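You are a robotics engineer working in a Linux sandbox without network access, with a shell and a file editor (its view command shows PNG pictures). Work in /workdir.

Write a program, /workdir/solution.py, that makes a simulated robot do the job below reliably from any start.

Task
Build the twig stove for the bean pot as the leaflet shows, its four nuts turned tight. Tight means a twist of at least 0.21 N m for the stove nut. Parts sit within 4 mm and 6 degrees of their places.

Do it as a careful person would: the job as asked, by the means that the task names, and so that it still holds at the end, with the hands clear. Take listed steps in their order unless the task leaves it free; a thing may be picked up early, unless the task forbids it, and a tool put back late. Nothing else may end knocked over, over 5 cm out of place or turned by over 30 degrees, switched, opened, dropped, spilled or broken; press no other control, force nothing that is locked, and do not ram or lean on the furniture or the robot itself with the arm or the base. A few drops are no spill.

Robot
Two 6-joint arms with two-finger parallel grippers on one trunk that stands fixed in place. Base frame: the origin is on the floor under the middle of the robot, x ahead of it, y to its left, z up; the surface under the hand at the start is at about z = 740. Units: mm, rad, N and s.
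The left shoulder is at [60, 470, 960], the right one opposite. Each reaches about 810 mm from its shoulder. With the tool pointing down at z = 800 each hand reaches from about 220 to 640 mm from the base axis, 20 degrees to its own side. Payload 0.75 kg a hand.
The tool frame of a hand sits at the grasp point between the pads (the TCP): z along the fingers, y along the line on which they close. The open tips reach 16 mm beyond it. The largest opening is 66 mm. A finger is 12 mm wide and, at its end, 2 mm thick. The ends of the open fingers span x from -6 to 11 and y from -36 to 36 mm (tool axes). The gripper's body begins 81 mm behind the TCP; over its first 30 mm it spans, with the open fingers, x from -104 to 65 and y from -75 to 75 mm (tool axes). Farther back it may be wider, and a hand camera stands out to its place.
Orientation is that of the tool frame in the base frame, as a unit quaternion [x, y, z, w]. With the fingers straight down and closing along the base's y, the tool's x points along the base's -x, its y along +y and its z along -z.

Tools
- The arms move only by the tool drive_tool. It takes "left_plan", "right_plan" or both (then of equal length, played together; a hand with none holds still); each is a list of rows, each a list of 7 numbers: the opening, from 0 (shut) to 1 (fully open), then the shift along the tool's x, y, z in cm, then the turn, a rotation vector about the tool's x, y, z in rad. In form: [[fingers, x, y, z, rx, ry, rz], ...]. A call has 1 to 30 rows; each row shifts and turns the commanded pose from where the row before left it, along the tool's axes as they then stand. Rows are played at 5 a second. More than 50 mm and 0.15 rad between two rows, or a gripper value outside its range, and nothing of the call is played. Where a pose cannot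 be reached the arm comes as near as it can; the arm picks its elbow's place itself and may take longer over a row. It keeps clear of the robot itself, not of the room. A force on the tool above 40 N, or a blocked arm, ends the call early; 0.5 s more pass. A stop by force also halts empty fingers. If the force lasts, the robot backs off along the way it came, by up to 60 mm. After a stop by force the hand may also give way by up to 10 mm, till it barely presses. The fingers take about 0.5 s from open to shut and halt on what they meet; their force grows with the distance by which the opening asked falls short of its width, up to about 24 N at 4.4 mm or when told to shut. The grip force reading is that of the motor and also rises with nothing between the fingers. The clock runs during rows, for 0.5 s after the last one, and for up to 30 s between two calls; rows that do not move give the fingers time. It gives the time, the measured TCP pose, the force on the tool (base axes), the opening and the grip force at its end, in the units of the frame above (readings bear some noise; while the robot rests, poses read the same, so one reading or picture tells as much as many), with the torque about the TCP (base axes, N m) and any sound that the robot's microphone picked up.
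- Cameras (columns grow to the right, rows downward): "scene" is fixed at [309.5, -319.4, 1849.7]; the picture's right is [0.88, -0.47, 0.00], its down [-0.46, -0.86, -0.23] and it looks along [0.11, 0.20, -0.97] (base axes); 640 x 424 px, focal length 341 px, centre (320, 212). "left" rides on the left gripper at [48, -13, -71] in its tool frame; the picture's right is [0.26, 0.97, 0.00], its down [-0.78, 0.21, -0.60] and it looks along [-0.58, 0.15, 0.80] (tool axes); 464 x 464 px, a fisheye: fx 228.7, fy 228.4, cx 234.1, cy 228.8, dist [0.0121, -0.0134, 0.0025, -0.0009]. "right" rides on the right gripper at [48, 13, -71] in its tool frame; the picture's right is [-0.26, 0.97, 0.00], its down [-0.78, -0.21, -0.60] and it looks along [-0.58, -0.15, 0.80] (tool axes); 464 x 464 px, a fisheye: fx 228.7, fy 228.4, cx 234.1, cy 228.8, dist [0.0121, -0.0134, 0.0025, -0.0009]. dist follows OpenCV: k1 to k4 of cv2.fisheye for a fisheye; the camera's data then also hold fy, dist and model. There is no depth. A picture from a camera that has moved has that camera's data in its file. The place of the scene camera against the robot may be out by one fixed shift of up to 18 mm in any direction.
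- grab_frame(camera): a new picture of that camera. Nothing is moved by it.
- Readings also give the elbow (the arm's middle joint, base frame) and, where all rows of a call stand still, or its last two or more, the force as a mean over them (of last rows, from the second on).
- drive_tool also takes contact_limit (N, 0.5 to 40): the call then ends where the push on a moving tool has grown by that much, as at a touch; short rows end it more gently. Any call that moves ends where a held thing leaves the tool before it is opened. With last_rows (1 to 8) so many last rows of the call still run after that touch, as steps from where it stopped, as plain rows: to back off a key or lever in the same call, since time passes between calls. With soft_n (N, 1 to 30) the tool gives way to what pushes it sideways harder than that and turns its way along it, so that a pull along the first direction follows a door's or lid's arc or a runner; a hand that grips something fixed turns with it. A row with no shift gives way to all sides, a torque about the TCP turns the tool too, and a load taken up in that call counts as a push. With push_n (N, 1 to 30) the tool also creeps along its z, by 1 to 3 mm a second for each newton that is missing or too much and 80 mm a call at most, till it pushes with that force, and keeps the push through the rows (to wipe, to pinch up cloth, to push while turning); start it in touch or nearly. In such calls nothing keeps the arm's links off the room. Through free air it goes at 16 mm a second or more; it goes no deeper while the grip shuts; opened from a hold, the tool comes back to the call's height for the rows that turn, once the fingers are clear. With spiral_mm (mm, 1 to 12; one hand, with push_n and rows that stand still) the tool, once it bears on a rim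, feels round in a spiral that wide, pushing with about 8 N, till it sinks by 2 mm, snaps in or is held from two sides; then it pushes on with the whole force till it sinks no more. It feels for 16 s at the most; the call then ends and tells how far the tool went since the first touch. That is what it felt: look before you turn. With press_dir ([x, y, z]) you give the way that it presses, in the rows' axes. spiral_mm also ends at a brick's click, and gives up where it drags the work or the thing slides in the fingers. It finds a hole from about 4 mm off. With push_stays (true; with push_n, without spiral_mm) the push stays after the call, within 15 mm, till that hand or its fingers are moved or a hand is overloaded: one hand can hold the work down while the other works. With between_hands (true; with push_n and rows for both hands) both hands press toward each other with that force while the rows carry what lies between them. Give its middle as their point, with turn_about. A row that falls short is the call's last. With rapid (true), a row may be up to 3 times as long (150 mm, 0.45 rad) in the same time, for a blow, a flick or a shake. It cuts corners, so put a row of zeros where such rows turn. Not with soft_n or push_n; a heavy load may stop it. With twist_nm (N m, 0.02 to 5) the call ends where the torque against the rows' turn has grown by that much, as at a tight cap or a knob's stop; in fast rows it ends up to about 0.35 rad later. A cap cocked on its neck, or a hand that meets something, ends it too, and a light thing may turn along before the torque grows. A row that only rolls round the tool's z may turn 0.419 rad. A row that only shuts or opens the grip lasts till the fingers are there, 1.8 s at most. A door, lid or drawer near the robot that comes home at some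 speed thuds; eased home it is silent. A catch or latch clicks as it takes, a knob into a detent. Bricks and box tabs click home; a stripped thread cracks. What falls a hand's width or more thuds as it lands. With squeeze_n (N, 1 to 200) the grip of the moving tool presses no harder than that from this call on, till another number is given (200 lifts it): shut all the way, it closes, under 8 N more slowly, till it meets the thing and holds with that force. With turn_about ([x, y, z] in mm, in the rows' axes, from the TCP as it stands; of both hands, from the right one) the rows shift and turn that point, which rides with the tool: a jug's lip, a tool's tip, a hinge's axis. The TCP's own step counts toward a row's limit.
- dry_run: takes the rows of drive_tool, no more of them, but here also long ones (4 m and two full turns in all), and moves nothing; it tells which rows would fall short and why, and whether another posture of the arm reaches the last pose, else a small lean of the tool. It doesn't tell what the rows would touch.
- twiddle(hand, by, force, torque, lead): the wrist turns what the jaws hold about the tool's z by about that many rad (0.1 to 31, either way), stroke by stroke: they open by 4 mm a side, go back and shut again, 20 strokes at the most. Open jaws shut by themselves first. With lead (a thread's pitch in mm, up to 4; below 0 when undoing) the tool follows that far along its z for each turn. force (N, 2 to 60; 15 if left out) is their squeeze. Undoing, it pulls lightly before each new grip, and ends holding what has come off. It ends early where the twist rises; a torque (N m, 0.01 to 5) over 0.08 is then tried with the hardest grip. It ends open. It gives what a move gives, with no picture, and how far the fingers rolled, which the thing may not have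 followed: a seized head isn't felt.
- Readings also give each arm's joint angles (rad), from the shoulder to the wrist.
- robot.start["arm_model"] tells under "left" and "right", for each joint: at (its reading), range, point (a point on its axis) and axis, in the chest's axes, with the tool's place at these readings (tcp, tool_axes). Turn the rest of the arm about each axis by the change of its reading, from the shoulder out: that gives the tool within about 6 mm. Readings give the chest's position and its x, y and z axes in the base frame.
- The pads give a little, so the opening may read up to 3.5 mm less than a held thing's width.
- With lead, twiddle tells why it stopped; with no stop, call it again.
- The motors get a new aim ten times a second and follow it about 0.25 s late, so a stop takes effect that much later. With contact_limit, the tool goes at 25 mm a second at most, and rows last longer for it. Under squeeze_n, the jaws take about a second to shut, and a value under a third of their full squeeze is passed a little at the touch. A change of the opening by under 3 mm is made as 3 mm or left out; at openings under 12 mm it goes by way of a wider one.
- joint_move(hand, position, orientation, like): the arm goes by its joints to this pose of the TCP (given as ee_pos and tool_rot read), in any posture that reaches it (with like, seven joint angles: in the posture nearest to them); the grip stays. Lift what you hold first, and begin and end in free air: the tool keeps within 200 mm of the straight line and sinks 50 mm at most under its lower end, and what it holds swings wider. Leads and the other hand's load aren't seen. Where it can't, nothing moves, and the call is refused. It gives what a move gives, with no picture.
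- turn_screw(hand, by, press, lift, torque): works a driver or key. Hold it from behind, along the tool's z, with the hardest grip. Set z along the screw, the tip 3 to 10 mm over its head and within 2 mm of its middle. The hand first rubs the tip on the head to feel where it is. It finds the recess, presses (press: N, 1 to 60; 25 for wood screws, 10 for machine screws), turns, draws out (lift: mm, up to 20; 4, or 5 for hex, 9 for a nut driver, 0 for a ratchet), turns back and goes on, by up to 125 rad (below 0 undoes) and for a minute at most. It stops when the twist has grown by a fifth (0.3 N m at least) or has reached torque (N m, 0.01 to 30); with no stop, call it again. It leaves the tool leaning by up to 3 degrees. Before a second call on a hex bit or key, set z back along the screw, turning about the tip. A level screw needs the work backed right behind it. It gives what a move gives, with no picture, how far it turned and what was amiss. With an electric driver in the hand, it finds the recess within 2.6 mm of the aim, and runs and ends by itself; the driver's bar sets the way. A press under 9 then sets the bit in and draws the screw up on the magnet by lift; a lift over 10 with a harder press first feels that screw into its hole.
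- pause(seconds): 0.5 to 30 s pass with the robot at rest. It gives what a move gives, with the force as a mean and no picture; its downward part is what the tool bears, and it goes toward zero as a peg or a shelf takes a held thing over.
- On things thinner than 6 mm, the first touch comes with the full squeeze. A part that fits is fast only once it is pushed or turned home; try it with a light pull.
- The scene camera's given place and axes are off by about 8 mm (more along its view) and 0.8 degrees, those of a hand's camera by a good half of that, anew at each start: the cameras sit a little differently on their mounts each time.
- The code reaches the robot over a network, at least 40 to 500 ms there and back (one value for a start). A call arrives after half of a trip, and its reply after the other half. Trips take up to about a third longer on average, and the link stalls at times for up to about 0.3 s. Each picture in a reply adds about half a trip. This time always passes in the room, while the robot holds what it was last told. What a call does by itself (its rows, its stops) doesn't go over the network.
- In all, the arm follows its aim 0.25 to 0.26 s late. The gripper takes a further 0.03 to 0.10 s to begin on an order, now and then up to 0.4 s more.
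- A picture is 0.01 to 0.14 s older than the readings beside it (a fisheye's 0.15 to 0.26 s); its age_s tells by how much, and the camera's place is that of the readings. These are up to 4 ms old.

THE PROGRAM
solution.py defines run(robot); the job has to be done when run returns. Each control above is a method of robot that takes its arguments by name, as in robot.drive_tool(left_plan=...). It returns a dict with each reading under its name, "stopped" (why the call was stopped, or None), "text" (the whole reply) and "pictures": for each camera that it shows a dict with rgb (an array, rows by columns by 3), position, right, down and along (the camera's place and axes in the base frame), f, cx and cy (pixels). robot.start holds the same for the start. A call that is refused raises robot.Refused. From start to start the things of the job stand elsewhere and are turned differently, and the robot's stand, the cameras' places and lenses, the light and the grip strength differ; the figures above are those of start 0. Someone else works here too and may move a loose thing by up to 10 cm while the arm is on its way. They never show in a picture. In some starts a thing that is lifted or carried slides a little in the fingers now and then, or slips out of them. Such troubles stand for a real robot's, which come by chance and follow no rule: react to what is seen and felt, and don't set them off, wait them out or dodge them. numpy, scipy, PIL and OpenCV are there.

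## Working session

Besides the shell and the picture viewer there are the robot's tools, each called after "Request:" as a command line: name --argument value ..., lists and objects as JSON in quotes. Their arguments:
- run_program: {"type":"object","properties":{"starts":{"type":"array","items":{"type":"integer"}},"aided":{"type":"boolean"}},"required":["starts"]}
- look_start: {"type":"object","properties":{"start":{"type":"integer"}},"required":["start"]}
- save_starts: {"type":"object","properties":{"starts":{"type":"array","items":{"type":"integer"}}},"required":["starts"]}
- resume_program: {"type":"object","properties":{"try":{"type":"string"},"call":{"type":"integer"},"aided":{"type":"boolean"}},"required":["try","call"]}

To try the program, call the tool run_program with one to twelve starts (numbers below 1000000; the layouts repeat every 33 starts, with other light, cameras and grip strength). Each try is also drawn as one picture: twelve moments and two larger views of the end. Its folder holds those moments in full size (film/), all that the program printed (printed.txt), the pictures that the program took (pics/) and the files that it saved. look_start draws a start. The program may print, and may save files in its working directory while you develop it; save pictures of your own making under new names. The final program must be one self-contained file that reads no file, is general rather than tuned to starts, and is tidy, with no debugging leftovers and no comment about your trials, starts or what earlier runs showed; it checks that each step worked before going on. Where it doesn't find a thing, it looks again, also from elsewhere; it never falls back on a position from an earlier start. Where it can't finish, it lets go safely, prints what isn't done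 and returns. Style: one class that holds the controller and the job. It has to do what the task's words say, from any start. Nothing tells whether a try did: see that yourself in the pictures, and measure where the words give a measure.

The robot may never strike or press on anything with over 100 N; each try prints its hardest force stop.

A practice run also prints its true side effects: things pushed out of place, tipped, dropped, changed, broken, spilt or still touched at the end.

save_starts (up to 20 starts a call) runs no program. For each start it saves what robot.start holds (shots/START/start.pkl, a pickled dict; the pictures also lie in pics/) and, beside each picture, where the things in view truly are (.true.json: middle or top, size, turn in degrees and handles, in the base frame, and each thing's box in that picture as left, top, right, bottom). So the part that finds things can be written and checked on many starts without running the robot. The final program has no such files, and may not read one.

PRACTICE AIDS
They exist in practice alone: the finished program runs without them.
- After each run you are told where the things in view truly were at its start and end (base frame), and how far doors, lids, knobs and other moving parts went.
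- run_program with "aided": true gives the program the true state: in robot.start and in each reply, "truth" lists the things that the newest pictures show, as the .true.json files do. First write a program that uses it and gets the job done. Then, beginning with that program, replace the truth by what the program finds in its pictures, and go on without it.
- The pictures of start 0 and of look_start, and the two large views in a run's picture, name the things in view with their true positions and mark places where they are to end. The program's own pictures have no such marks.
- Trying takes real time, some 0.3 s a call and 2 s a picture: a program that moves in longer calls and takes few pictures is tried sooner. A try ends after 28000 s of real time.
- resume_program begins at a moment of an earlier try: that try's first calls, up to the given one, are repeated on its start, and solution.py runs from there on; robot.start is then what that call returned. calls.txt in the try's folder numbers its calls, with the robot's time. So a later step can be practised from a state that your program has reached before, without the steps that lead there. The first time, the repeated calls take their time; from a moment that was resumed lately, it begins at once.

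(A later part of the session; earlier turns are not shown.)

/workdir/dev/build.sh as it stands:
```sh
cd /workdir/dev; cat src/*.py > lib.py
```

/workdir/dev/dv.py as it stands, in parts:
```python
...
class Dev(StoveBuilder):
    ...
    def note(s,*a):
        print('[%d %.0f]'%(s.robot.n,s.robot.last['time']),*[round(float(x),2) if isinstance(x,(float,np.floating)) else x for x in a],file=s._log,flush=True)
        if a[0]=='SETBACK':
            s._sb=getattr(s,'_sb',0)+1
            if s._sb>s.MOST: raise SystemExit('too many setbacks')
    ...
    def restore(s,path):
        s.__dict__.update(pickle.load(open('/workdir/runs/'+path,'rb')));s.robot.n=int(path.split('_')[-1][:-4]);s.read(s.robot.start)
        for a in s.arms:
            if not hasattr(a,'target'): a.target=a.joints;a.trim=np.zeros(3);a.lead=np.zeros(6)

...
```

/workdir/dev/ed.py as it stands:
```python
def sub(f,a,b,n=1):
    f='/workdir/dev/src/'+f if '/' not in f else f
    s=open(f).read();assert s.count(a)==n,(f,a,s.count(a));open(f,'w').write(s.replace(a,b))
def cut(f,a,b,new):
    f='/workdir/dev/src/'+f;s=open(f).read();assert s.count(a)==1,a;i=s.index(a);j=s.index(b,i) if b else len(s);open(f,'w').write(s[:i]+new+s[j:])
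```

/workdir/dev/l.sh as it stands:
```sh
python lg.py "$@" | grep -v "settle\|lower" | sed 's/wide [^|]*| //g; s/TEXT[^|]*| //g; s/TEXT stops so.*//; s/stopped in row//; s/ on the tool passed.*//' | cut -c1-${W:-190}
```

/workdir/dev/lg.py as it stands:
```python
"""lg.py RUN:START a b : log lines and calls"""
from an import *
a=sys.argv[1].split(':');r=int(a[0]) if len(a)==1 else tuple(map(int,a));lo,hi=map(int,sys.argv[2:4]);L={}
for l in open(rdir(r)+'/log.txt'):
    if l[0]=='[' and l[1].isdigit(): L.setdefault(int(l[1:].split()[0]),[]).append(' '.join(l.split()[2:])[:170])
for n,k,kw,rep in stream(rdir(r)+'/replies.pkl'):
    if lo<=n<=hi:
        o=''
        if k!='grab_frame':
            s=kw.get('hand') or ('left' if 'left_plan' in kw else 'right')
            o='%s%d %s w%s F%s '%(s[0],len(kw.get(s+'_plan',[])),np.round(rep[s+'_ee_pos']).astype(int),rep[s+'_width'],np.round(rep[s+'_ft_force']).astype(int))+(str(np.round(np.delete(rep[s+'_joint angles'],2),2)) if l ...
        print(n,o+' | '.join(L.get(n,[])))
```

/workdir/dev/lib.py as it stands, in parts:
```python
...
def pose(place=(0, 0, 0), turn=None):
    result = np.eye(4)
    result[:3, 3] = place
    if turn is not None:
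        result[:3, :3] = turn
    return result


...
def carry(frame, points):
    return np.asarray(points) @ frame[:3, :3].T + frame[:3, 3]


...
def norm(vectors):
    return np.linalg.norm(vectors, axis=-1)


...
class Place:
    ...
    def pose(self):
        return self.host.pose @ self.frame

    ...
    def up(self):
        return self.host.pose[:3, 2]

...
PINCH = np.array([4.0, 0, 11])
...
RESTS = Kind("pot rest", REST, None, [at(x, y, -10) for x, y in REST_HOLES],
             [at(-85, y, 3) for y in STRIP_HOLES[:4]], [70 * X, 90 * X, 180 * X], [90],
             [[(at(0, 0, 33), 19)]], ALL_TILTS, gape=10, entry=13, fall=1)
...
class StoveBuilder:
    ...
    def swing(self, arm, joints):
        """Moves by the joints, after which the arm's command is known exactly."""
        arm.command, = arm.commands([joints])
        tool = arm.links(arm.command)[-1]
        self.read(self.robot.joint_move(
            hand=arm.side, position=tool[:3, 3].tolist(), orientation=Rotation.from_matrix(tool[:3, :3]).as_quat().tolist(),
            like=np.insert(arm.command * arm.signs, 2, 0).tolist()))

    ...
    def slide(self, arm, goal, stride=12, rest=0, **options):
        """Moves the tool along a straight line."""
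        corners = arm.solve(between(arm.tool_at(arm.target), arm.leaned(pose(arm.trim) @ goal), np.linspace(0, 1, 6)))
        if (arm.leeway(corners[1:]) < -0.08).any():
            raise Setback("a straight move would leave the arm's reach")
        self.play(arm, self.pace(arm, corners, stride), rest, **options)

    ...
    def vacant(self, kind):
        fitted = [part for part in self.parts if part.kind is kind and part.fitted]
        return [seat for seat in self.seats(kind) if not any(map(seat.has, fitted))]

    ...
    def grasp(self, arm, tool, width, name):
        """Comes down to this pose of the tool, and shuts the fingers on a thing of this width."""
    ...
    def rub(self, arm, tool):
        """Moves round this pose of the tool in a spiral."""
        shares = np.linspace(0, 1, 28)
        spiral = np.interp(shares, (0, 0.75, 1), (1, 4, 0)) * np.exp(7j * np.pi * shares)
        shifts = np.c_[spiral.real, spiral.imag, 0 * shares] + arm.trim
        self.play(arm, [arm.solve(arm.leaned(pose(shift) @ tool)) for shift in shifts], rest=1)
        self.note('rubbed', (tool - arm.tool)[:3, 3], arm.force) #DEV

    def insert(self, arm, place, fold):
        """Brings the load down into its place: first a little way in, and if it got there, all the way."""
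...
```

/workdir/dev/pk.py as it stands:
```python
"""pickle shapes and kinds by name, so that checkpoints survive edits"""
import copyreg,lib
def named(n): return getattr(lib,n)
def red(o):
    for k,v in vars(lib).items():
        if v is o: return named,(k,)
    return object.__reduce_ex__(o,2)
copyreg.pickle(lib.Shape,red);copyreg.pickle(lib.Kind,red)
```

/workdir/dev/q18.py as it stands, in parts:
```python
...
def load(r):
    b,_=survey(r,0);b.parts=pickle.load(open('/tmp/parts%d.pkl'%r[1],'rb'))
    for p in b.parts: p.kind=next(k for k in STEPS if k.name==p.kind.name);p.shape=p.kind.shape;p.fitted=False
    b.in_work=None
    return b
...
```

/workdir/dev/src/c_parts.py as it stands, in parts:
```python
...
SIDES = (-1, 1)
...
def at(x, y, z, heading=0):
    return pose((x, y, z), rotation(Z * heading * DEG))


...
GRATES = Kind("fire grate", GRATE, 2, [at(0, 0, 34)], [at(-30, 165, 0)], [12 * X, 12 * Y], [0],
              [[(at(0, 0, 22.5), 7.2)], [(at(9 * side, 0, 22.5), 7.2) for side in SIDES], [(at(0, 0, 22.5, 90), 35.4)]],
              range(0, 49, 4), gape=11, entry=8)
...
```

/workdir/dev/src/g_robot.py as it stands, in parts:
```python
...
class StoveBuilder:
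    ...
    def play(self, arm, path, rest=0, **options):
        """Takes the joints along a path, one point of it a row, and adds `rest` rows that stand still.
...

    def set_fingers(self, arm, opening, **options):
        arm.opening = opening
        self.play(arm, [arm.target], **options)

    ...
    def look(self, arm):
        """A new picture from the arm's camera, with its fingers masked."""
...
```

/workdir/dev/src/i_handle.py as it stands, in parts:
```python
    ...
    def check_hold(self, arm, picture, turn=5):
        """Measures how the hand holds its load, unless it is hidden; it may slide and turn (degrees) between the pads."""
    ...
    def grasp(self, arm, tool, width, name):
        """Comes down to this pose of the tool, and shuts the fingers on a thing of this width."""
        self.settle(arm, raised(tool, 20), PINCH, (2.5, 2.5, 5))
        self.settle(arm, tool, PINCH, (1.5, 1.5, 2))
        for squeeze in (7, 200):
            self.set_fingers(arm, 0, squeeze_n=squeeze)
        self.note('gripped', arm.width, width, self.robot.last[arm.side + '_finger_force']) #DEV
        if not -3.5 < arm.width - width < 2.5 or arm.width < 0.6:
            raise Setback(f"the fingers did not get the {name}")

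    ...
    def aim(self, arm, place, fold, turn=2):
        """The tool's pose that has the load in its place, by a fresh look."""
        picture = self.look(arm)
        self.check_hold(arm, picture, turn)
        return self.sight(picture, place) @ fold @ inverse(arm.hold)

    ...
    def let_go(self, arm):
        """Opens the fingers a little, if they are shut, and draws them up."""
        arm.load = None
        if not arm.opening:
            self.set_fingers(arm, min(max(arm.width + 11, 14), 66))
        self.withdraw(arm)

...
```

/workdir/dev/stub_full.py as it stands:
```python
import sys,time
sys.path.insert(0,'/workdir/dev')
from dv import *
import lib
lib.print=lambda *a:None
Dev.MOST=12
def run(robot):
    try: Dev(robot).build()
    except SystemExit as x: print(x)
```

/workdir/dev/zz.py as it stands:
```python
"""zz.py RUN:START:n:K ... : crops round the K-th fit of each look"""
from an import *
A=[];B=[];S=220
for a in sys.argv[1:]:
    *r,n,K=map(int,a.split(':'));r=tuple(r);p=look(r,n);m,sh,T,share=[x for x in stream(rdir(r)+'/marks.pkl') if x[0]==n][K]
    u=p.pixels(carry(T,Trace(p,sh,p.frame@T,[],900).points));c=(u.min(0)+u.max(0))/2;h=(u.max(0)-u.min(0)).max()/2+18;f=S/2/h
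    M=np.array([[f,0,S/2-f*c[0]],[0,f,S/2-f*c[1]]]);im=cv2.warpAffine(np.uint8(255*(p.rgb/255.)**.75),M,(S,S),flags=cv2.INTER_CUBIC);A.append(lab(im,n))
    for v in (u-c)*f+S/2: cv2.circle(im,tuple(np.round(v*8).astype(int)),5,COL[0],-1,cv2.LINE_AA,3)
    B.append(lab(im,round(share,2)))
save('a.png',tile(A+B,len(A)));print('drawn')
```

```bash
cd /workdir/dev; W=170 sh l.sh 55:101 780 826 | grep -v 'drift' | head -50; echo; W=210 sh l.sh 55:101 925 1157 | grep -E '\*|SETBACK|hold|put|gripped' | head -90
```

```text
780 l9 [375 206 813] w38.1 F[ 0  0 -5] 
781 again stove nut 0.76 282.0 0.67 [1.6 1.3 0.2 0.4 0.6 0. ] | * move stove nut 2.67 left 1
782 l30 [369 208 855] w45.0 F[-3  5  0] 
783 l12 [370 202 800] w45.0 F[ 0 -1  3] 
784 again stove nut 0.63 294.0 0.1 [ 0.7 0.4 -0.6 0. 0.1 0. ]
787 l1 [372 202 773] w27.7 F[-2  4  2] 
788 l1 [372 202 773] w26.9 F[-3  3  2] gripped 26.9 27 31.3
789 l7 [373 202 790] w26.9 F[ 1 -1 -6] 
790 hold 26.9 0.8 288 0.29 [-0.4 0.1 -1.8 -0.4 -0.1 0. ] | put 2.45 8
791 l30 [554 -60 953] w26.9 F[-3  1  2] 
792 l5 [554 -60 914] w26.9 F[-1  0  2] CHECKPOINT hover | joints [-0.79 0.96 0.73 -0.18 0.64 0.24]
803 l29 [551 -59 899] w26.9 F[-6  6  1] SETBACK  20 (left hand): the force
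804 l3 [551 -59 899] w26.9 F[-6  6  1] 
805 l9 [551 -58 924] w26.9 F[ 2 -2 -5] 
806 l0 [552 -58 939] w26.9 F[ 5 -4 -4] 
807 l19 [348 457 962] w26.9 F[ 7  0 -1] 
808 r15 [ 457  -64 1040] w65.9 F[-9 -7 -3] 
810 r12 [ 361   23 1027] w65.9 F[-2 -5 -1] 
812 r16 [ 357 -454  963] w65.9 F[6 1 1] 
813 l19 [549 -62 920] w26.9 F[-11  11   0] CHECKPOINT hover | joints [-0.8 0.94 0.75 -0.18 0.62 0.23]
823 l29 [550 -57 899] w26.6 F[-12  11  -1] SETBACK  20 (left hand): the force
824 l3 [550 -57 899] w26.6 F[-11  11   0] 
825 l9 [549 -56 931] w26.6 F[ 2  0 -6] 
826 l0 [550 -56 938] w26.6 F[ 1  0 -5] 

927 drift 0.85 990.05 2.68 [-0.6 -0.4 -1.1 0. 0.4 -0.6] | * seated stove nut 0.87 1.77 [ 0.2 0.8 -0.1 1.5 -1. -0.1] | CHECKPOINT fitted stove nut | * move pot rest 0.15 right 1
933 r1 [ 394 -197  792] w17.8 F[-2 -1  4] gripped 17.8 19 30.5
935 hold 17.8 0.83 138 2.66 [ 1.2 -0.2 -3.9 -0.7 1.9 -0.1] | put 0.28 1
937 hold 17.8 0.8 137 0.28 [ 1.3 -0.2 -4.1 -0.6 2. -0.1] | drift 0.86 1820.14 0.89 [ 0.3 0.9 -0.8 0.2 0.1 -0.3]
940 hold 17.8 0.7 137 0.68 [ 1.3 -0.2 -4.1 -0.7 2.3 -0.1] | drift 0.85 1805.36 1.21 [ 0.2 1.7 -0.8 0.3 0.2 -0.2]
946 hold 17.8 0.73 135 1.31 [ 1.1 -0.3 -3.7 -0.6 2. -0.1] | drift 0.84 1755.41 0.91 [ 0.4 1. -0.6 0.3 0. -0.3] | in 0 3.42 0.77 [ 0.44 -0.64 -0.2 ] | * inserted pot rest 0 3.42 0.77
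949 drift 0.84 1773.12 0.65 [-0.1 0.7 -0.8 0.1 0.2 -0.2] | * seated pot rest 0.8 28.81 [6.7 0.2 3.4 0.5 1.4 1. ] | SETBACK the pot rest is not where it was put
957 drift 0.58 1129.01 3.79 [-0.5 3. -1.8 0.5 0.1 -0.3] | * base 0.75 2465.52 [-0.7 -0.9 -0.3 -0.1 -0.2 -0.4]
963 drift 0.6 1680.51 3.36 [ 0.8 3.5 -0.6 0.4 0.2 0. ] | * found pot rest 0.77 194.0 [ 6.7 -0.5 -2.1 0.1 -0.1 -11.4] | in seat 0.18 264.0 12.29 | * move pot rest 0.51 right 1
971 r1 [482 -58 898] w17.8 F[-8 -6  0] gripped 17.8 19 30.0
973 hold 17.6 0.82 129 36.72 [ 0.6 -0.2 14.1 -0.9 2.3 -0.3] | put 0.09 1
974 r16 [485 -61 954] w0.0 F[4 3 2] SETBACK  3 (right hand): the held thing left the tool; the commanded pose is now the measured one
983 drift 0.61 1054.47 3.34 [ 1. 2.1 -1.6 0.4 0.2 0. ] | * base 0.73 2496.46 [ 0.6 2.2 -1. 0.2 -0. 0.2]
989 drift 0.65 1375.2 5.1 [-0.7 2. -0.9 0.6 0.3 0.1] | * found pot rest 0.46 360.0 [ -2.2 -4.2 13.7 177. 16.2 0. ] | in seat 0.43 258.0 34.55 | * search 0 ['pot rest'] [[396.0, -127.0, 774.0], [663.0, -131.0, 7
999 drift 0.94 454.87 0.64 [ 0.6 -1. 0.4 -0.1 0.1 0.2] | * search 1 ['pot rest'] [[486.0, -58.0, 893.0], [549.0, -123.0, 773.0]]
1010 drift 0.54 3514.61 4.37 [ 1.9 -2.3 1.7 0.2 0.1 -0.3] | * search 2 [] [] | * move pot rest 0.66 right 1
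1017 r1 [ 364 -345  793] w17.8 F[3 2 4] gripped 17.8 19 28.9
1019 hold 17.8 0.83 173 5.0 [ 1.2 -0.3 -2.7 -1.2 -0.6 0.2] | put 0.87 1
1021 hold 17.8 0.86 168 3.44 [ 1.5 -0.2 -3.4 -1. -1. 0.2] | drift 0.66 1153.81 5.83 [-1.1 -2.7 -4.1 -0.3 0.8 -0.2]
1024 hold 17.8 0.84 168 0.52 [ 1.6 -0.2 -3.5 -0.9 -1. 0.2] | drift 0.67 1000.18 1.65 [ 0.1 -1.3 0.3 0.2 0.4 -0.1]
1032 hold 17.8 0.82 158 2.97 [ 1.5 -0.1 -3.4 -0.8 -1.6 0.1] | drift 0.72 1067.35 3.44 [-0.1 -1.9 -0.3 0.3 0.6 -0.2] | in 0 2.16 0.33 [ 0.08 0.52 -0.24] | * inserted pot rest 0 2.16 0.33
1035 drift 0.69 1299.95 2.73 [-0.3 -1.7 -0.1 0.2 0.6 -0.2] | * seated pot rest 0.77 1.51 [-0.6 -0.5 1.7 0.1 0.1 -0.1] | CHECKPOINT fitted pot rest | * move pot rest 0.2 right 1
1041 r1 [ 392 -235  794] w17.8 F[ 0 -1  1] gripped 17.8 19 31.0
1043 hold 17.8 0.81 141 2.17 [ 1.8 -0.1 -3.8 0.8 0.1 0.1] | put 0.08 1
1046 hold 17.8 0.71 134 11.22 [ 2.2 -0.2 -4.5 0.7 -3.4 0.1] | drift 0.87 1664.49 0.73 [ 0.4 -0.1 -0. 0.2 0.2 -0.2]
1051 hold 17.8 0.69 134 3.38 [ 1.4 -0.4 -2.6 -0.7 -5. -0.1] | drift 0.83 1704.01 0.62 [ 0.4 -0.3 0.3 0.1 0.1 -0.2]
1055 r1 [463 -64 918] w17.8 F[4 4 7] SETBACK  1 (right hand): the force
1063 drift 0.69 2036.16 2.95 [-2. 0.7 -1.6 0. 0.5 0.1] | * base 0.71 2424.77 [ 0.6 0.2 -0. -0.1 -0. -0. ] | put 0.07 1
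1066 hold 17.8 0.77 137 4.9 [ 1.6 -0.4 -3.2 -0.6 -7.4 -0.1] | drift 0.82 1706.95 0.54 [ 0.3 -0.2 0.3 0.2 0.2 -0.1]
1071 hold 17.8 0.76 128 16.1 [ 1.9 -0.3 -3.5 -0.5 -9.3 -0.1] | drift 0.81 1721.4 0.27 [-0.3 -0.5 0.4 0.1 0.1 -0.1]
1076 hold 17.8 0.78 131 10.61 [ 1.1 -0.3 -5.1 -0.5 -10.1 -0.1] | drift 0.8 1787.11 0.56 [-0.2 0.1 0.3 0.2 0.3 -0.1] | in 0 29.29 9.56 [-0.37 0.83 -0.02]
1081 hold 17.8 0.67 122 25.63 [ 2.4 -0.4 -8.3 2.6 -17.7 0.7] | drift 0.82 1861.71 0.66 [0.2 0.6 0.3 0.1 0.3 0. ]
1084 hold 17.6 0.78 203 27.01 [ 6.8 0.2 -7.7 1.6 -66.6 1. ] | drift 0.8 1657.96 0.73 [-0.3 0.1 0.5 0.1 0.3 -0. ] | in 1 42.61 14.5 [46.24 -9.57 2.47] | SETBACK the pot rest has slid in the fingers
1092 drift 0.74 1172.2 5.81 [-1.1 1.3 -1.7 0. 0.6 0.2] | * base 0.66 2584.84 [ 0. 0.2 -0.6 0.1 -0.5 -0.2] | put 12.91 4.0
1095 hold 17.6 0.62 199 1.62 [ 6.6 0.1 -7.3 1.7 -66.9 1.1] | drift 0.73 958.17 7.46 [ 0.8 0.3 -0.3 -0.1 0.2 0.1]
1097 hold 17.6 0.67 200 1.04 [ 6.5 0.1 -7.2 1.8 -67. 1.1] | drift 0.74 921.48 9.56 [ 1.1 0.6 -0.2 -0.1 0.1 0.2]
1099 hold 17.6 0.73 198 0.32 [ 6.5 0.1 -7.3 1.9 -67. 1.2] | drift 0.75 908.91 13.14 [ 1.6 0.9 -0.5 -0.1 0.3 -0.1] | in 0 4.0 0.98 [ 0.01 0.34 -0.45] | * inserted pot rest 0 4.0 0.98
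1102 again pot rest 0.74 242.0 2.1 [4.9 0.1 0.2 0.6 1.4 0. ] | * move pot rest 3.93 right 1
1110 r1 [ 349 -138  769] w17.8 F[ 0 -1  3] gripped 17.8 19 31.2
1112 hold 17.8 0.58 224 23.86 [-0.4 -0.5 0.2 -0.2 -0.4 0.5] | put 1.29 1
1115 hold 17.8 0.62 224 10.09 [-0.4 -0.3 0.3 -0.3 0.7 0.7] | drift 0.58 1518.5 0.81 [ 1. 0.3 -0.1 0. 0.3 0.1]
1125 drift 0.73 1168.21 3.88 [-0.5 1.5 -1.2 0.1 0.5 0.1] | * base 0.68 2483.22 [ 0.1 -0.2 -0. 0. 0.1 0.1] | put 5.36 1
1128 hold 17.9 0.53 210 8.7 [ 0.5 -0.1 -3.5 0. -11.3 -0.1] | drift 0.62 1496.71 0.87 [ 0.3 1.1 0.2 -0. 0.3 0.1]
1133 hold 17.8 0.44 236 12.57 [ 6.5 -0.8 -1. 0.3 -10.5 -0.6] | drift 0.65 1503.74 1.34 [ 0. 0.3 0.4 -0.1 0.3 0.3]
1141 hold 17.8 0.5 246 2.12 [ 1.5 0.3 -20.9 -0.3 -12.7 0.6] | drift 0.57 1502.76 1.74 [ 0.6 0.3 0.6 -0. 0.3 0.4] | in 0 25.25 10.26 [-2.95 -1.17 -0.57] | SETBACK the pot rest has slid in the fingers
1149 drift 0.63 1306.65 2.41 [ 0.8 0.2 -1. 0.2 -0.1 -0.3] | * base 0.71 2640.18 [-0.8 1.1 1.4 0.1 0.8 0.2] | put 5.58 0.0
1152 hold 17.8 0.44 288 0.62 [ -1. -0.1 -35.6 0.2 -19.5 -0.4] | drift 0.84 682.67 8.54 [ 2.7 1. 1.2 0.2 -0.8 -0.3] | SETBACK the pot rest has slid in the fingers
1155 r0 [ 382 -138  848] w17.8 F[ 8  4 -6] put 9.67 0.0
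1157 hold 17.8 0.52 194 10.03 [-15. -0.7 -0.6 -1.8 -23.1 2.4] | drift 0.8 935.27 6.94 [ 1. 1.8 0.4 -0. -0.7 0.1] | SETBACK the pot rest has slid in the fingers
```

```bash
cd /workdir/dev; python lg.py 55:101 935 950 | cut -c1-200; python lg.py 55:101 792 804 | cut -c1-200; python zz.py 55:101:940:0 55:101:946:0 55:101:949:-1 55:101:973:-1 55:101:1046:0
```

```text
935 hold 17.8 0.83 138 2.66 [ 1.2 -0.2 -3.9 -0.7 1.9 -0.1] | put 0.28 1
936 r17 [476 -58 932] w17.8 F[6 7 1] TEXT stops so far: 3, the hardest at 40 N | CHECKPOINT hover | joints [0.77 0.83 0.71 0.04 1.48 2.57]
937 hold 17.8 0.8 137 0.28 [ 1.3 -0.2 -4.1 -0.6 2. -0.1] | drift 0.86 1820.14 0.89 [ 0.3 0.9 -0.8 0.2 0.1 -0.3]
938 r5 [474 -58 918] w17.8 F[-7 -6 -3] TEXT stops so far: 3, the hardest at 40 N | settle [1.17 1.49 1.45]
939 r1 [475 -56 920] w17.8 F[-10 -10  -3] TEXT stops so far: 3, the hardest at 40 N | settle [-0.41 -1. 0.29]
940 hold 17.8 0.7 137 0.68 [ 1.3 -0.2 -4.1 -0.7 2.3 -0.1] | drift 0.85 1805.36 1.21 [ 0.2 1.7 -0.8 0.3 0.2 -0.2]
941 r1 [476 -56 917] w17.8 F[-6 -5 -1] TEXT stops so far: 3, the hardest at 40 N | lower 18.0 [ -1.06 -1.01 -18.1 ] [-6.2 -5.1 -0.6]
942 r1 [475 -56 914] w17.8 F[6 7 2] TEXT stops so far: 3, the hardest at 40 N | lower 15.0 [ -0.63 0.12 -15.24] [6.5 6.8 1.8]
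943 r1 [475 -56 909] w17.8 F[10 10  0] TEXT stops so far: 3, the hardest at 40 N | lower 12.0 [ 0.06 -0.27 -10.43] [10.1 9.7 0.4]
944 r1 [475 -56 908] w17.8 F[9 7 1] TEXT stops so far: 3, the hardest at 40 N | lower 9.0 [-0.81 -0.35 -9.51] [8.9 7. 1.1]
945 r1 [474 -56 903] w17.8 F[13 12 -1] TEXT stops so far: 3, the hardest at 40 N | lower 6.0 [ 0.27 -0.16 -3.96] [12.7 12. -1.2]
946 hold 17.8 0.73 135 1.31 [ 1.1 -0.3 -3.7 -0.6 2. -0.1] | drift 0.84 1755.41 0.91 [ 0.4 1. -0.6 0.3 0. -0.3] | in 0 3.42 0.77 [ 0.44 -0.64 -0.2 ] | * inserted pot rest 0 3.42 0.77
947 r1 [476 -57 904] w29.0 F[ 9  8 -1] TEXT stops so far: 3, the hardest at 40 N
948 r9 [474 -55 942] w28.6 F[-7 -7 -2] TEXT stops so far: 3, the hardest at 40 N
949 drift 0.84 1773.12 0.65 [-0.1 0.7 -0.8 0.1 0.2 -0.2] | * seated pot rest 0.8 28.81 [6.7 0.2 3.4 0.5 1.4 1. ] | SETBACK the pot rest is not where it was put
950 r3 [474 -54 942] w28.6 F[-11 -11  -3] TEXT stops so far: 3, the hardest at 40 N
792 l5 [554 -60 914] w26.9 F[-1  0  2] TEXT stops so far: 1 | CHECKPOINT hover | joints [-0.79 0.96 0.73 -0.18 0.64 0.24]
793 hold 26.9 0.81 285 0.47 [-0.5 0. -1.6 -0.4 -0.8 0. ] | drift 0.89 443.5 1.79 [-0. 1.2 0. 0.1 0.4 0.4]
794 l5 [554 -58 911] w26.9 F[-5  5  1] TEXT stops so far: 1 | settle [-1.51 -1.84 1.63]
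795 l1 [554 -58 910] w26.9 F[-8  8  0] TEXT stops so far: 1 | settle [-1.35 -1.93 2.33]
796 l1 [552 -60 911] w26.9 F[-12  12  -2] TEXT stops so far: 1 | settle [ 0.38 -0.13 2.12]
797 hold 26.9 0.77 285 0.13 [-0.5 0.1 -1.6 -0.5 -0.8 0.1] | drift 0.9 587.3 1.54 [-0.5 0.8 -0.1 0.3 0.3 0.4]
798 l1 [553 -61 908] w26.9 F[ 3 -1  3] TEXT stops so far: 1 | lower 21 [ -0.85 0.34 -19.15] [ 2.6 -1.2 3.1]
799 l1 [552 -62 905] w26.9 F[ 0 -1  1] TEXT stops so far: 1 | lower 18 [ 0.53 1.35 -16.26] [ 0.2 -0.9 1.4]
800 l1 [552 -63 905] w26.9 F[ 5 -6  6] TEXT stops so far: 1 | lower 15 [ 0.35 2.67 -16.01] [ 5.4 -5.8 6.5]
801 l1 [552 -62 904] w26.9 F[ 12 -11   5] TEXT stops so far: 1 | lower 12 [ 0.17 2.47 -15.98] [ 11.5 -11.2 5.1]
802 l1 [552 -62 905] w26.9 F[ 2 -3  2] TEXT stops so far: 1 | lower 9 [ 0.38 1.84 -16.17] [ 1.9 -2.7 2.2]
803 l29 [551 -59 899] w26.9 F[-6  6  1] TEXT stops so far: 2, the hardest at 40 N / stopped in row 20 (left hand): the force on the tool passed its limit at 40 N (the readings are from after the stop)
804 l3 [551 -59 899] w26.9 F[-6  6  1] TEXT stops so far: 2, the hardest at 40 N
drawn
```

View /workdir/view/a.png

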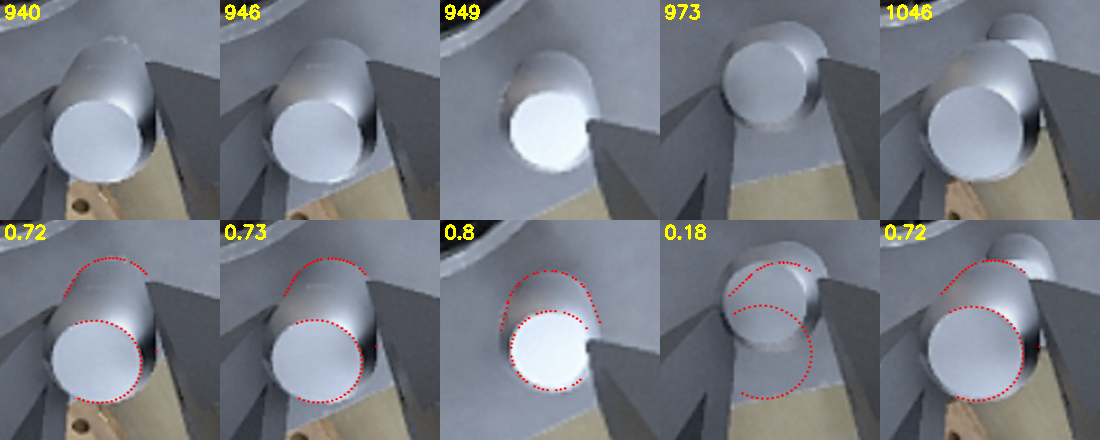

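```bash
cd /workdir/dev; cat > /tmp/e.py <<'E'
from ed import sub
sub('i_handle.py','''        for squeeze in (7, 200):
            self.set_fingers(arm, 0, squeeze_n=squeeze)
''','''        self.set_fingers(arm, 0)
''')
sub('g_robot.py','''    def set_fingers(self, arm, opening, **options):
        arm.opening = opening
        self.play(arm, [arm.target], **options)''','''    def set_fingers(self, arm, opening):
        arm.opening = opening
        self.play(arm, [arm.target])''')
sub('c_parts.py','[[(at(0, 0, 22.5), 7.2)], [(at(9 * side, 0, 22.5), 7.2) for side in SIDES], [(at(0, 0, 22.5, 90), 35.4)]]','[[(at(0, 0, 24), 7.2)], [(at(9 * side, 0, 24), 7.2) for side in SIDES], [(at(0, 0, 24, 90), 35.4)]]')
sub('i_handle.py','''        """Opens the fingers a little, if they are shut, and draws them up."""
        arm.load = None
        if not arm.opening:
            self.set_fingers(arm, min(max(arm.width + 11, 14), 66))
''','''        """Opens the fingers a little, if they are shut, and draws them up; if their backs are wedged, they narrow first."""
        arm.load = None
        if not arm.opening:
            self.set_fingers(arm, min(max(arm.width + 11, 14), 66))
        if arm.width < arm.opening - 3:
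            self.note('wedged', arm.width) #DEV
            self.set_fingers(arm, max(arm.width - 3.2, 5))
''')
sub('i_handle.py','''        """The tool's pose that has the load in its place, by a fresh look."""
        picture = self.look(arm)
        self.check_hold(arm, picture, turn)
''','''        """The tool's pose that has the load in its place, by a fresh look. A troublesome load is laid aside by feel."""
        picture = self.look(arm)
        if place.entry or self.setbacks < 3:
            self.check_hold(arm, picture, turn)
''')
E
python - < /tmp/e.py; sh build.sh; cat src/h_plan.py; cat src/d_wsearch.py
```

```text
    # ---- planning

    @staticmethod
    def effort(arm, tools, opening, lift, things):
        """How awkward each of these poses of the tool is, with the way up from it; infinite if it can't be had.

        Poses that leave the fingertips too little room are raised a little, in place.
        """
        leeway = np.min([arm.leeway(arm.solve(raised(tools, height))) for height in (0, lift)], 0)
        balls = Hand(opening).balls(arm.sign)
        margins = np.outer(np.minimum(0.06 * (17 - balls[:, 2]), 7), (0, 0, 0, 1))
        gaps = np.full(len(tools), -10.0)
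        reached = (leeway > -0.01) & (tools[:, 2, 2] < -0.25)
        gaps[reached] = clearance(tools[reached], balls + margins, things, 8.0)
        rises = np.where(gaps > -3.5, np.clip(2 - gaps, 0, 4.5), 0)
        tools[:, 2, 3] += rises
        gaps[rises > 0] = clearance(tools[rises > 0], balls + margins, things, 8.0)
        able = gaps > -6
        cramped = able & (gaps < 0.3)
        able[cramped] = clearance(tools[cramped], balls + 0.35 * margins, things, 8.0) > -1
        efforts = (40 * np.maximum(0.25 - leeway, 0) ** 2 + (10 - 100 * leeway) * (leeway < 0.07)
                   + 0.03 * (8 - gaps) ** 2 + 3 * cramped + 0.2 * rises + 2 * (1 + tools[:, 2, 2]) + 8 * tools[:, 2, 1] ** 2)
        return np.where(able, efforts, np.inf)

    def grip_efforts(self, part, frame, gape, lift, shunned, for_good=False):
        """The efforts and the tool's poses for the part at this pose, by arm, fold and grip.

        Unless it is to stay there for good, the shoulder has to be strong enough to lift it.
        """
        kind, things = part.kind, self.things(part) + list(shunned)
        tools = np.array([kind.squared(frame) @ kind.folds[:, None] @ kind.grips] * 2)
        efforts = np.zeros(tools.shape[:3])
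        for (side, arm), width in itertools.product(enumerate(self.arms), np.unique(kind.widths)):
            chosen = np.broadcast_to(kind.widths == width, efforts.shape[1:])
            some = tools[side, chosen]
            overload = np.maximum(arm.overload(arm.solve(some), kind.weight, frame[:3, 3]) + 0.07, 0)
            efforts[side, chosen] = (self.effort(arm, some, min(width + 2 * gape, 66), lift, things)
                                     + (10 if for_good else 600) * overload ** 2)
            tools[side, chosen] = some
        return efforts + kind.strains, tools

    def taking(self, part, *shunned):
        """The efforts and the tool's poses for taking the part from where it is."""
        return self.grip_efforts(part, part.pose, part.kind.gape, self.depth(part) + 15, shunned)

    def putting(self, part, place, *shunned):
        """The efforts of putting the part there, by arm and grip."""
        frame, lift = raised(place.pose, place.fall), place.entry + 10 - place.fall
        return self.grip_efforts(part, frame, 5, lift, shunned, place.host is not self.board)[0].min(1)

    def depth(self, part):
        """How far the part has to be lifted to be clear of what is around it."""
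        heights = np.arange(5, 125, 5)
        gaps = clearance(poses(np.outer(heights, Z), np.eye(3)) @ part.pose, part.shape.balls, self.things(part))
        return heights[np.argmax(gaps > 4.5)]

    def seats(self, kind):
        host = next(part for part in self.parts if part.kind is TOPS) if kind in (NUTS, RESTS) else self.base
        return [Place(host, frame, kind.entry, kind.fall, 0.0) for frame in kind.seats]

    def vacant(self, kind):
        fitted = [part for part in self.parts if part.kind is kind and part.fitted]
        return [seat for seat in self.seats(kind) if not any(map(seat.has, fitted))]

    def loose(self, *kinds):
        return [part for part in self.parts if part.kind in kinds and not part.fitted]

    def holder(self, part):
        return next((arm for arm in self.arms if arm.load is part), None)

    def free_spots(self, part, things):
        """Some poses on the board, in its frame, with room for the part and the fingers."""
        spots = grid(-260, 160, -424, 424, 4)
        places = carry(self.board.pose, spots)
        empty = clearance(poses(places, np.eye(3)), np.array([(0, 0, 6, 0.0), (0, 0, 15, 0)]), things, 5.0) > 3
        borne = (np.abs(spots[:, :2]) + (44 if part.kind is GRATES else 24) <= BOARD.bounds[1, :2]).all(1)
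        around, found = grid(-120, 120, -120, 120, 4), []
        for poise in part.kind.poises:
            local = carry(inverse(poise), around + carry(poise, part.shape.middle))
            needed = norm(local - np.clip(local, *part.shape.bounds)) < (16 if part.kind.small else 8)
            free = borne & (cv2.erode(np.uint8(empty).reshape(106, -1), np.uint8(needed).reshape(61, 61)).ravel() > 0)
            handy = [(250, 90, TABLE), (250, -90, TABLE), (400, -200, TABLE), (380, 200, TABLE), part.middle]
            chosen = {norm(places[free] - point).argmin() for point in handy if free.any()}
            found += [pose(spots[free][index]) @ poise for index in chosen]
        return found

    def parkings(self, part, *shunned):
        """The places where the part can be left for the other hand, or for another grip."""
        kind, things = part.kind, self.things(part) + list(shunned)
        slots = self.seats(kind) + self.seats(FRONTS) * (kind is WALLS) if kind is self.step is not NUTS else []
        places = ([Place(self.board, rack, 0 if kind in (PANS, GRATES, TOPS) else 18) for rack in kind.racks]
                  + [Place(slot.host, slot.frame, kind.entry, kind.fall) for slot in slots]
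                  + [Place(self.board, spot) for spot in self.free_spots(part, things)])
        others = [thing.middle for thing in things if thing.kind is kind or thing.kind is FRONTS]
        return [place for place in places
                if not place.has(part) and clearance(place.pose[None], part.shape.balls, things)[0] > -2
                and all(norm(other - carry(place.pose, part.shape.middle)) > 12 for other in others)]

    def relays(self, part, seat):
        """The seat and the parking places, with the effort of the rest of the way from each."""
        places = [seat] + self.parkings(part)
        efforts = np.array([self.putting(part, place).ravel() for place in places])
        links = (efforts[:, None] + efforts).min(2) + RELAY_EFFORT
        onward = np.array([place.onward for place in places])
        for _ in range(3):
            onward = np.minimum(onward, (links + onward).min(1))
        for place, effort in zip(places, onward):
            place.onward = effort
        return places

    def next_pair(self, parts, seats):
        """The part to fit next and its seat, of like parts that are shared out among the seats at the least effort.

        The easiest goes first, unless another would be hemmed in later on.
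        """
        for part, seat in itertools.product(parts, seats):
            if seat.has(part):
                return part, seat

        def joined(take, put):
            return min((take + put).min(), min(take.min(), 15) + min(put.min(), 15) + RELAY_EFFORT)

        def rank(pair):
            seat, part = seats[pair[0]], parts[pair[1]]
            others = [Thing(part.shape, other.pose) for other in seats if other is not seat]
            later = joined(self.taking(part, *others)[0].min(1), self.putting(part, seat, *others))
            return part is not self.in_work, 3 * efforts[pair] - 2 * later

        takes = [self.taking(part)[0].min(1) for part in parts]
        puts = [self.putting(parts[0], seat) for seat in seats]
        efforts = np.array([[joined(take, put) for take in takes] for put in puts])
        row, column = min(zip(*linear_sum_assignment(efforts)), key=rank)
        return parts[column], seats[row]

    def first_move(self, part, places):
        """The effort, the arm, its pose and its grip's width for the best way by one of these places."""
        efforts, tools = self.taking(part)
        efforts = efforts + np.min([self.putting(part, place) + place.onward for place in places], 0)[:, None]
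        efforts += self.setbacks * self.random.random((2, 1, efforts.shape[2]))
        side, fold, grip = np.unravel_index(efforts.argmin(), efforts.shape)
        return efforts.min(), self.arms[side], tools[side, fold, grip], part.kind.widths[grip]

def nearest_views(pictures, point, things, count=4):
    showing = [picture for picture in pictures if picture.shows(point[None], things)[0]]
    return sorted(showing, key=lambda picture: norm(picture.eye - point))[:count]


def resting(pictures, kind, match, others):
    """The match of a part; or that of the part set flat, if that is about as good."""
    guess = kind.flat(match.pose)
    spread = doubt(2, (1, 1, 4), inverse(guess) @ pose(carry(guess, kind.shape.middle)))
    flat = Fit(pictures, kind.shape, guess, spread, others).best(2)
    return Match(flat.pose, max(flat.share, match.share), flat.length) if flat.share > match.share - 0.04 else match


class Search:
    """Looks for loose parts on and around the board, in pictures from several sides."""

    AREA, STEP = (-260, 260, -540, 540), 4
    DECKS = {BOARD: 0, BASE: 20, TOP: 3}

    def __init__(self, pictures, board, known):
        self.pictures, self.board, self.known = pictures, board, list(known)
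        self.spots = carry(board.pose, grid(*self.AREA, self.STEP))
        self.layout = (self.AREA[1] - self.AREA[0]) // self.STEP + 1, -1
        self.views = np.zeros(len(self.spots))
        self.wanted, self.leads = [], []

    def ground(self, points):
        """The height of what a thing would lie on at each of these points."""
        heights = np.full(len(points), TABLE)
        for thing in self.known:
            if thing.shape in self.DECKS:
                local, (low, high) = carry(inverse(thing.pose), points)[:, :2], thing.shape.bounds[:, :2]
                over = ((local > low) & (local < high)).all(1)
                heights = np.maximum(heights, over * (thing.pose[2, 3] + self.DECKS[thing.shape]))
        return heights

    def peaks(self, values, places, size, count, least):
        values = cv2.GaussianBlur(values.reshape(self.layout), (0, 0), size / self.STEP).ravel()
        found = []
        while len(found) < count and values.max() > least:
            found.append(places[values.argmax()])
            values[norm(places - found[-1]) < 18 + 2 * size] = 0
        return found

    def hints(self, size, count):
        """The likeliest places of unknown things of this size."""
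        self.spots[:, 2] = self.ground(self.spots)
        points = np.vstack([self.spots + height * Z for height in (10, 20, 30)])
        votes, views = np.zeros(len(points)), np.zeros(len(points))
        for picture in self.pictures:
            weights = np.clip((450 - norm(points - picture.eye)) / 130, 0, 1)
            shown = (weights > 0) & (points[:, 0] > 195)
            shown[shown] = picture.shows(points[shown], self.known)
            cells = picture.cells(picture.pixels(carry(inverse(picture.frame), points[shown])))
            votes[shown] += weights[shown] * picture.enclosure(self.outlined(self.known))[cells]
            views[shown] += weights[shown]
        self.views = views.reshape(3, -1).mean(0)
        votes = (votes / (views + 0.4)).reshape(3, -1) ** 2
        return self.peaks(votes.max(0), self.spots + np.outer(10 + 10 * votes.argmax(0), Z), size, count, 0.02)

    def blind_spots(self, margin, count):
        """The places that the pictures show least, of those within the margin around the board."""
        around = BOARD.distance(carry(inverse(self.board.pose), self.spots)) < margin
        unseen = np.clip(2 - self.views, 0, 2) ** 2 * around * (self.spots[:, 0] > 195)
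        return self.peaks(unseen, self.spots + 15 * Z, 35, count, 0.1)

    def identify(self, kind, place):
        """The best match of such a part about this place, in any of its stances."""
        pictures = nearest_views(self.pictures, place, self.known)
        if not pictures:
            return Match(pose(place))
        reach = 0.55 * kind.shape.radius
        offsets = grid(-reach, reach, -reach, reach, 3 if kind.small else 4)
        heights = self.ground(place + 1.5 * offsets)
        places = np.vstack([offsets + (*place[:2], height)
                            for height in np.linspace(heights.min(), heights.max(), 3 if np.ptp(heights) else 1)])
        guesses = scan(pictures[:3], kind.shape, kind.stances, places, self.near(place), 50 if kind.small else 150)
        spread = doubt(2, 7, pose(kind.shape.middle))
        match = max((Fit(pictures, kind.shape, guess, spread, self.near(place)).best(2)
                     for score, guess in guesses[:3] if score >= 0.85 * guesses[0][0]), key=merit)
        return resting(pictures, kind, match, self.near(place)) if match.share > 0.4 else match

    def near(self, place):
        return [thing for thing in self.known if gap_at(place, [thing]) < 90]

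    def outlined(self, things):
        return [thing for thing in things if thing.kind or thing.shape in self.DECKS]

    def borrowed(self, kind, match):
        """How much of the matched outline runs along edges of known things."""
        middle = carry(match.pose, kind.shape.middle)
        near = self.outlined(self.near(middle))
        return np.concatenate([[0]] + [picture.explained(near, 5)[Trace(picture, kind.shape, match.pose, near, 200).cells]
                                       for picture in nearest_views(self.pictures, middle, near)]).mean()

    def plausible(self, kind, match):
        """Whether enough of the matched part shows, in two pictures from near by, and it lies where nothing else does."""
        middle, rim = carry(match.pose, kind.shape.middle), carry(match.pose, kind.shape.balls[:, :3])
        views = [picture for picture in self.pictures
                 if norm(picture.eye - middle) < 400 and picture.shows(rim, self.near(middle)).mean() > 0.2]
        return (match.length > 100 and len(views) > 1 and middle[2] > self.ground(middle[None])[0]
                and not any(other.kind and norm(other.middle - middle) < 20 for other in self.known)
                and gap_at(middle, self.known) > 2 and clearance(match.pose[None], kind.shape.balls, self.known)[0] > -6
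                and not (kind.small and match.share - 0.4 * self.borrowed(kind, match) < 0.39))

    def accept(self, kind, match, least):
        """Takes a plausible match for a wanted part if its share is good enough."""
        fits = kind in self.wanted and match.share > least and self.plausible(kind, match)
        self.log.append((kind.name, match.share, match.length, carry(match.pose, kind.shape.middle), fits)) #DEV
        if fits:
            sunk = TABLE - carry(match.pose, kind.shape.balls[:, :3])[:, 2].min()
            self.known.append(Thing(kind.shape, raised(match.pose, max(0, sunk)), kind))
            self.wanted.remove(kind)
        return fits

    def find(self, kinds, least):
        """As many parts of this list of kinds as the pictures show; `least` is the share that will do at a pinch."""
        self.wanted, before = list(kinds), len(self.known)
        self.log = [] #DEV
        large = [kind for kind in STEPS[::-1] if kind in kinds and not kind.small]
        racked, weak = [Thing(kind.shape, self.board.pose @ rack, kind) for kind in large for rack in kind.racks], []
        for guess in racked:
            others = [thing for thing in self.known[:before] + racked if norm(thing.middle - guess.middle) > 15]
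            pictures = nearest_views(self.pictures, carry(guess.pose, (guess.shape.bounds[1] + 2) * Z), others)
            weak.append((guess.kind, Fit(pictures, guess.shape, guess.pose, doubt((3, 3, 1), 2), others).best()))
            self.accept(*weak[-1], 0.55 if guess.kind in (PANS, GRATES) else 0.42)
        for group in [[kind] for kind in large] + [[kind for kind in STEPS if kind.small]]:
            if set(group) & set(self.wanted):
                for place in self.hints(*((4, 10 + len(self.wanted)) if group[0].small else (22, 7))):
                    matches = [(kind, self.identify(kind, place)) for kind in group if kind in self.wanted]
                    if matches:
                        weak.append(max(matches, key=lambda pair: pair[1].merit))
                        self.accept(*weak[-1], 0.66)
                for kind, match in sorted(weak, key=lambda pair: -pair[1].merit):
                    if kind in group and not self.accept(kind, match, least if kind.small else min(least, 0.48)) and kind in self.wanted:
                        self.leads.append(carry(match.pose, kind.shape.middle))
        self.leads = [lead for lead in self.leads if gap_at(lead, self.known) > 3]
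        return self.known[before:]
```

```bash
cd /workdir/dev; grep -n "wedged" src/i_handle.py | head -2; ls /workdir/runs/055_start101/ck_9*; cat > /workdir/solution.py <<'E'
import sys,time
sys.path.insert(0,'/workdir/dev')
from dv import *
import lib
def run(robot):
    b=Dev(robot); b.restore('055_start101/ck_936.pkl'); b.robot.n=949
    arm=b.right; part=arm.load; grip=arm.grip; arm.load=None; arm.opening=39; arm.target=arm.joints
    seat=min(b.vacant(RESTS),key=lambda s:norm((s.pose-part.pose)[:2,3]))
    tool=arm.tool.copy()
    b.swing(arm,arm.joints)
    def truth(tag):
        b.look(arm)
        print(tag,arm.tool[:3,3].round(),arm.width,arm.force,[t['middle'] for t in b.robot.truth if 'rest' in t['name'] and t['middle'][2]>860])
    truth('start')
    goal=carry(seat.pose,33*Z)+6.7*X
    tool=pose(goal-carry(tool,PINCH))@tool
    b.grasp(arm,tool,19,'rest'); truth('gripped')
    t=arm.tool.copy()
    try:
        for d in (4,8,12,18):
            b.slide(arm,pose(-d*X)@t,4,rest=1); truth('shift %d'%d)
        b.rub(arm,pose(-7*X)@t); truth('rubbed')
        b.rub(arm,pose(-7*X+10*Z)@t); truth('rubbed up')
        b.slide(arm,pose(-7*X+25*Z)@t,4,rest=1); truth('lifted')
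    except Setback as s: print(s); truth('stop')
E
```

```text
155:        """Opens the fingers a little, if they are shut, and draws them up; if their backs are wedged, they narrow first."""
160:            self.note('wedged', arm.width) #DEV
/workdir/runs/055_start101/ck_927.pkl
/workdir/runs/055_start101/ck_936.pkl
```

Request:
resume_program --try "055_start101" --call 949 --aided true

```text
start 101: the program crashed; ended at 1786 s after 2 calls; force stops 2, the hardest at 40 N; side effects: none; picture: runs/056_start101/film.png
truly, at the start (base frame, mm): stove base middle [519.0, -8.0, 821.0], turned -90.0 degrees; ash pan middle [577.0, 157.0, 763.0], turned -90.0 degrees; fire grate middle [452.0, 157.0, 766.0], turned -90.0 degrees; fire brick middle [562.0, -138.0, 795.0], turned 0.0 degrees; fire brick middle [562.0, -186.0, 795.0], turned 0.0 degrees; fire brick middle [562.0, -234.0, 795.0], turned 0.0 degrees; stove wall middle [557.0, -401.0, 801.0], turned 0.0 degrees; stove wall middle [557.0, -361.0, 801.0], turned 0.0 degrees; stove wall middle [557.0, -321.0, 801.0], turned 0.0 degrees; stove front middle [557.0, -281.0, 801.0], turned 0.0 degrees; stove top middle [542.0, 320.0, 771.0], turned -90.0 degrees; pot rest middle [360.0, -48.0, 774.0], turned 103.0 degrees; pot rest middle [314.0, -29.0, 762.0], turned 118.0 degrees; pot rest middle [596.0, -466.0, 749.0], turned 0.0 degrees; pot rest middle [364.0, -344.0, 774.0], turned 6.0 degrees; twig bar middle [326.0, -386.0, 764.0], turned -170.0 degrees
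truly, at the end (base frame, mm): stove base middle [451.0, 7.0, 821.0], turned -89.0 degrees; ash pan middle [476.0, 6.0, 783.0], turned -89.0 degrees; fire grate middle [475.0, 7.0, 801.0], turned -89.0 degrees; fire brick middle [533.0, 8.0, 815.0], turned 91.0 degrees; fire brick middle [476.0, -52.0, 815.0], turned 2.0 degrees; fire brick middle [475.0, 67.0, 815.0], turned -179.0 degrees; stove wall middle [477.0, -67.0, 821.0], turned 1.0 degrees; stove wall middle [473.0, 83.0, 821.0], turned -179.0 degrees; stove wall middle [549.0, 8.0, 821.0], turned 91.0 degrees; stove front middle [399.0, 6.0, 821.0], turned 91.0 degrees; stove top middle [475.0, 6.0, 881.0], turned -88.0 degrees; pot rest middle [397.0, -243.0, 777.0], turned 49.0 degrees; pot rest middle [483.0, -55.0, 884.0], turned -26.0 degrees; pot rest middle [596.0, -466.0, 749.0], turned 0.0 degrees; pot rest middle [363.0, -344.0, 774.0], turned 6.0 degrees; twig bar middle [328.0, -401.0, 758.0], turned 177.0 degrees
Traceback (most recent call last):
  File "solution.py", line 14, in run
    truth('start')
    ~~~~~^^^^^^^^^
  File "solution.py", line 13, in truth
    print(tag,arm.tool[:3,3].round(),arm.width,arm.force,[t['middle'] for t in b.robot.truth if 'rest' in t['name'] and t['middle'][2]>860])
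                                                                                                                        ~^^^^^^^^^^
KeyError: 'middle'
```

```bash
cd /workdir; python - <<'E'
import pickle,glob
d=pickle.load(open(sorted(glob.glob('/workdir/runs/056_start101/looks/*.pkl'))[0],'rb'))
print([t for t in d['truth'] if 'rest' in t['name']][0])
E
```

```text
{'name': 'pot rest', 'centre': [397.0, -243.0, 777.0], 'size': [19.0, 19.0, 45.0], 'yaw': 49.0, 'tilt': 0, 'foot_top_z': [755.0, 800.0]}
```

```bash
cd /workdir; sed -i "s/t\['middle'\]/t['centre']/g" solution.py; python -m py_compile solution.py && echo ok
```

```text
ok
```

Request:
resume_program --try "055_start101" --call 949 --aided true

```text
start 101: the program ran to its end; ended at 1799 s after 15 calls; force stops 1, the hardest at 40 N; side effects: stove rest1 is still touched; picture: runs/057_start101/film.png
truly, at the start (base frame, mm): stove base middle [519.0, -8.0, 821.0], turned -90.0 degrees; ash pan middle [577.0, 157.0, 763.0], turned -90.0 degrees; fire grate middle [452.0, 157.0, 766.0], turned -90.0 degrees; fire brick middle [562.0, -138.0, 795.0], turned 0.0 degrees; fire brick middle [562.0, -186.0, 795.0], turned 0.0 degrees; fire brick middle [562.0, -234.0, 795.0], turned 0.0 degrees; stove wall middle [557.0, -401.0, 801.0], turned 0.0 degrees; stove wall middle [557.0, -361.0, 801.0], turned 0.0 degrees; stove wall middle [557.0, -321.0, 801.0], turned 0.0 degrees; stove front middle [557.0, -281.0, 801.0], turned 0.0 degrees; stove top middle [542.0, 320.0, 771.0], turned -90.0 degrees; pot rest middle [360.0, -48.0, 774.0], turned 103.0 degrees; pot rest middle [314.0, -29.0, 762.0], turned 118.0 degrees; pot rest middle [596.0, -466.0, 749.0], turned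 0.0 degrees; pot rest middle [364.0, -344.0, 774.0], turned 6.0 degrees; twig bar middle [326.0, -386.0, 764.0], turned -170.0 degrees
truly, at the end (base frame, mm): stove base middle [451.0, 7.0, 821.0], turned -89.0 degrees; ash pan middle [476.0, 6.0, 783.0], turned -89.0 degrees; fire grate middle [475.0, 7.0, 801.0], turned -89.0 degrees; fire brick middle [532.0, 7.0, 815.0], turned 91.0 degrees; fire brick middle [476.0, -52.0, 815.0], turned 2.0 degrees; fire brick middle [474.0, 67.0, 815.0], turned -179.0 degrees; stove wall middle [473.0, 83.0, 821.0], turned -179.0 degrees; stove wall middle [549.0, 8.0, 821.0], turned 91.0 degrees; stove front middle [399.0, 6.0, 821.0], turned 91.0 degrees; stove top middle [474.0, 6.0, 881.0], turned -88.0 degrees; pot rest middle [396.0, -243.0, 777.0], turned 49.0 degrees; pot rest middle [483.0, -55.0, 884.0], turned -26.0 degrees; pot rest middle [596.0, -466.0, 749.0], turned 0.0 degrees; pot rest middle [363.0, -344.0, 774.0], turned 6.0 degrees; twig bar middle [328.0, -402.0, 758.0], turned 177.0 degrees; stove nut middle [548.0, 84.0, 882.0], turned -110.0 degrees
start [478. -62. 943.] 28.6 [12.   9.4  1.8] [[483.0, -55.0, 884.0]]
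gripped [485. -65. 906.] 17.8 [-4.3 -5.2  0.5] [[483.0, -55.0, 884.0]]
shift 4 [485. -65. 906.] 17.8 [18.8 17.7 -2.4] [[483.0, -55.0, 884.0]]
shift 8 [484. -65. 906.] 17.8 [25.  21.7 -4.1] [[483.0, -55.0, 884.0]]
shift 12 [484. -65. 906.] 17.8 [28.4 24.7 -5.7] [[483.0, -55.0, 884.0]]
stopped in row 4 (right hand): the force on the tool passed its limit at 40 N (the readings are from after the stop); the commanded pose is now the measured one
stop [484. -65. 906.] 17.8 [ 2.3  1.4 -1.2] [[483.0, -55.0, 884.0]]
```

```bash
cd /workdir/dev; sh build.sh; python -c "import lib; print('ok')"; cp stub_full.py /workdir/solution.py; sed -i 's/Dev.MOST=12/Dev.MOST=20/' /workdir/solution.py stub_full.py; cat /workdir/solution.py
```

```text
ok
import sys,time
sys.path.insert(0,'/workdir/dev')
from dv import *
import lib
lib.print=lambda *a:None
Dev.MOST=20
def run(robot):
    try: Dev(robot).build()
    except SystemExit as x: print(x)
```

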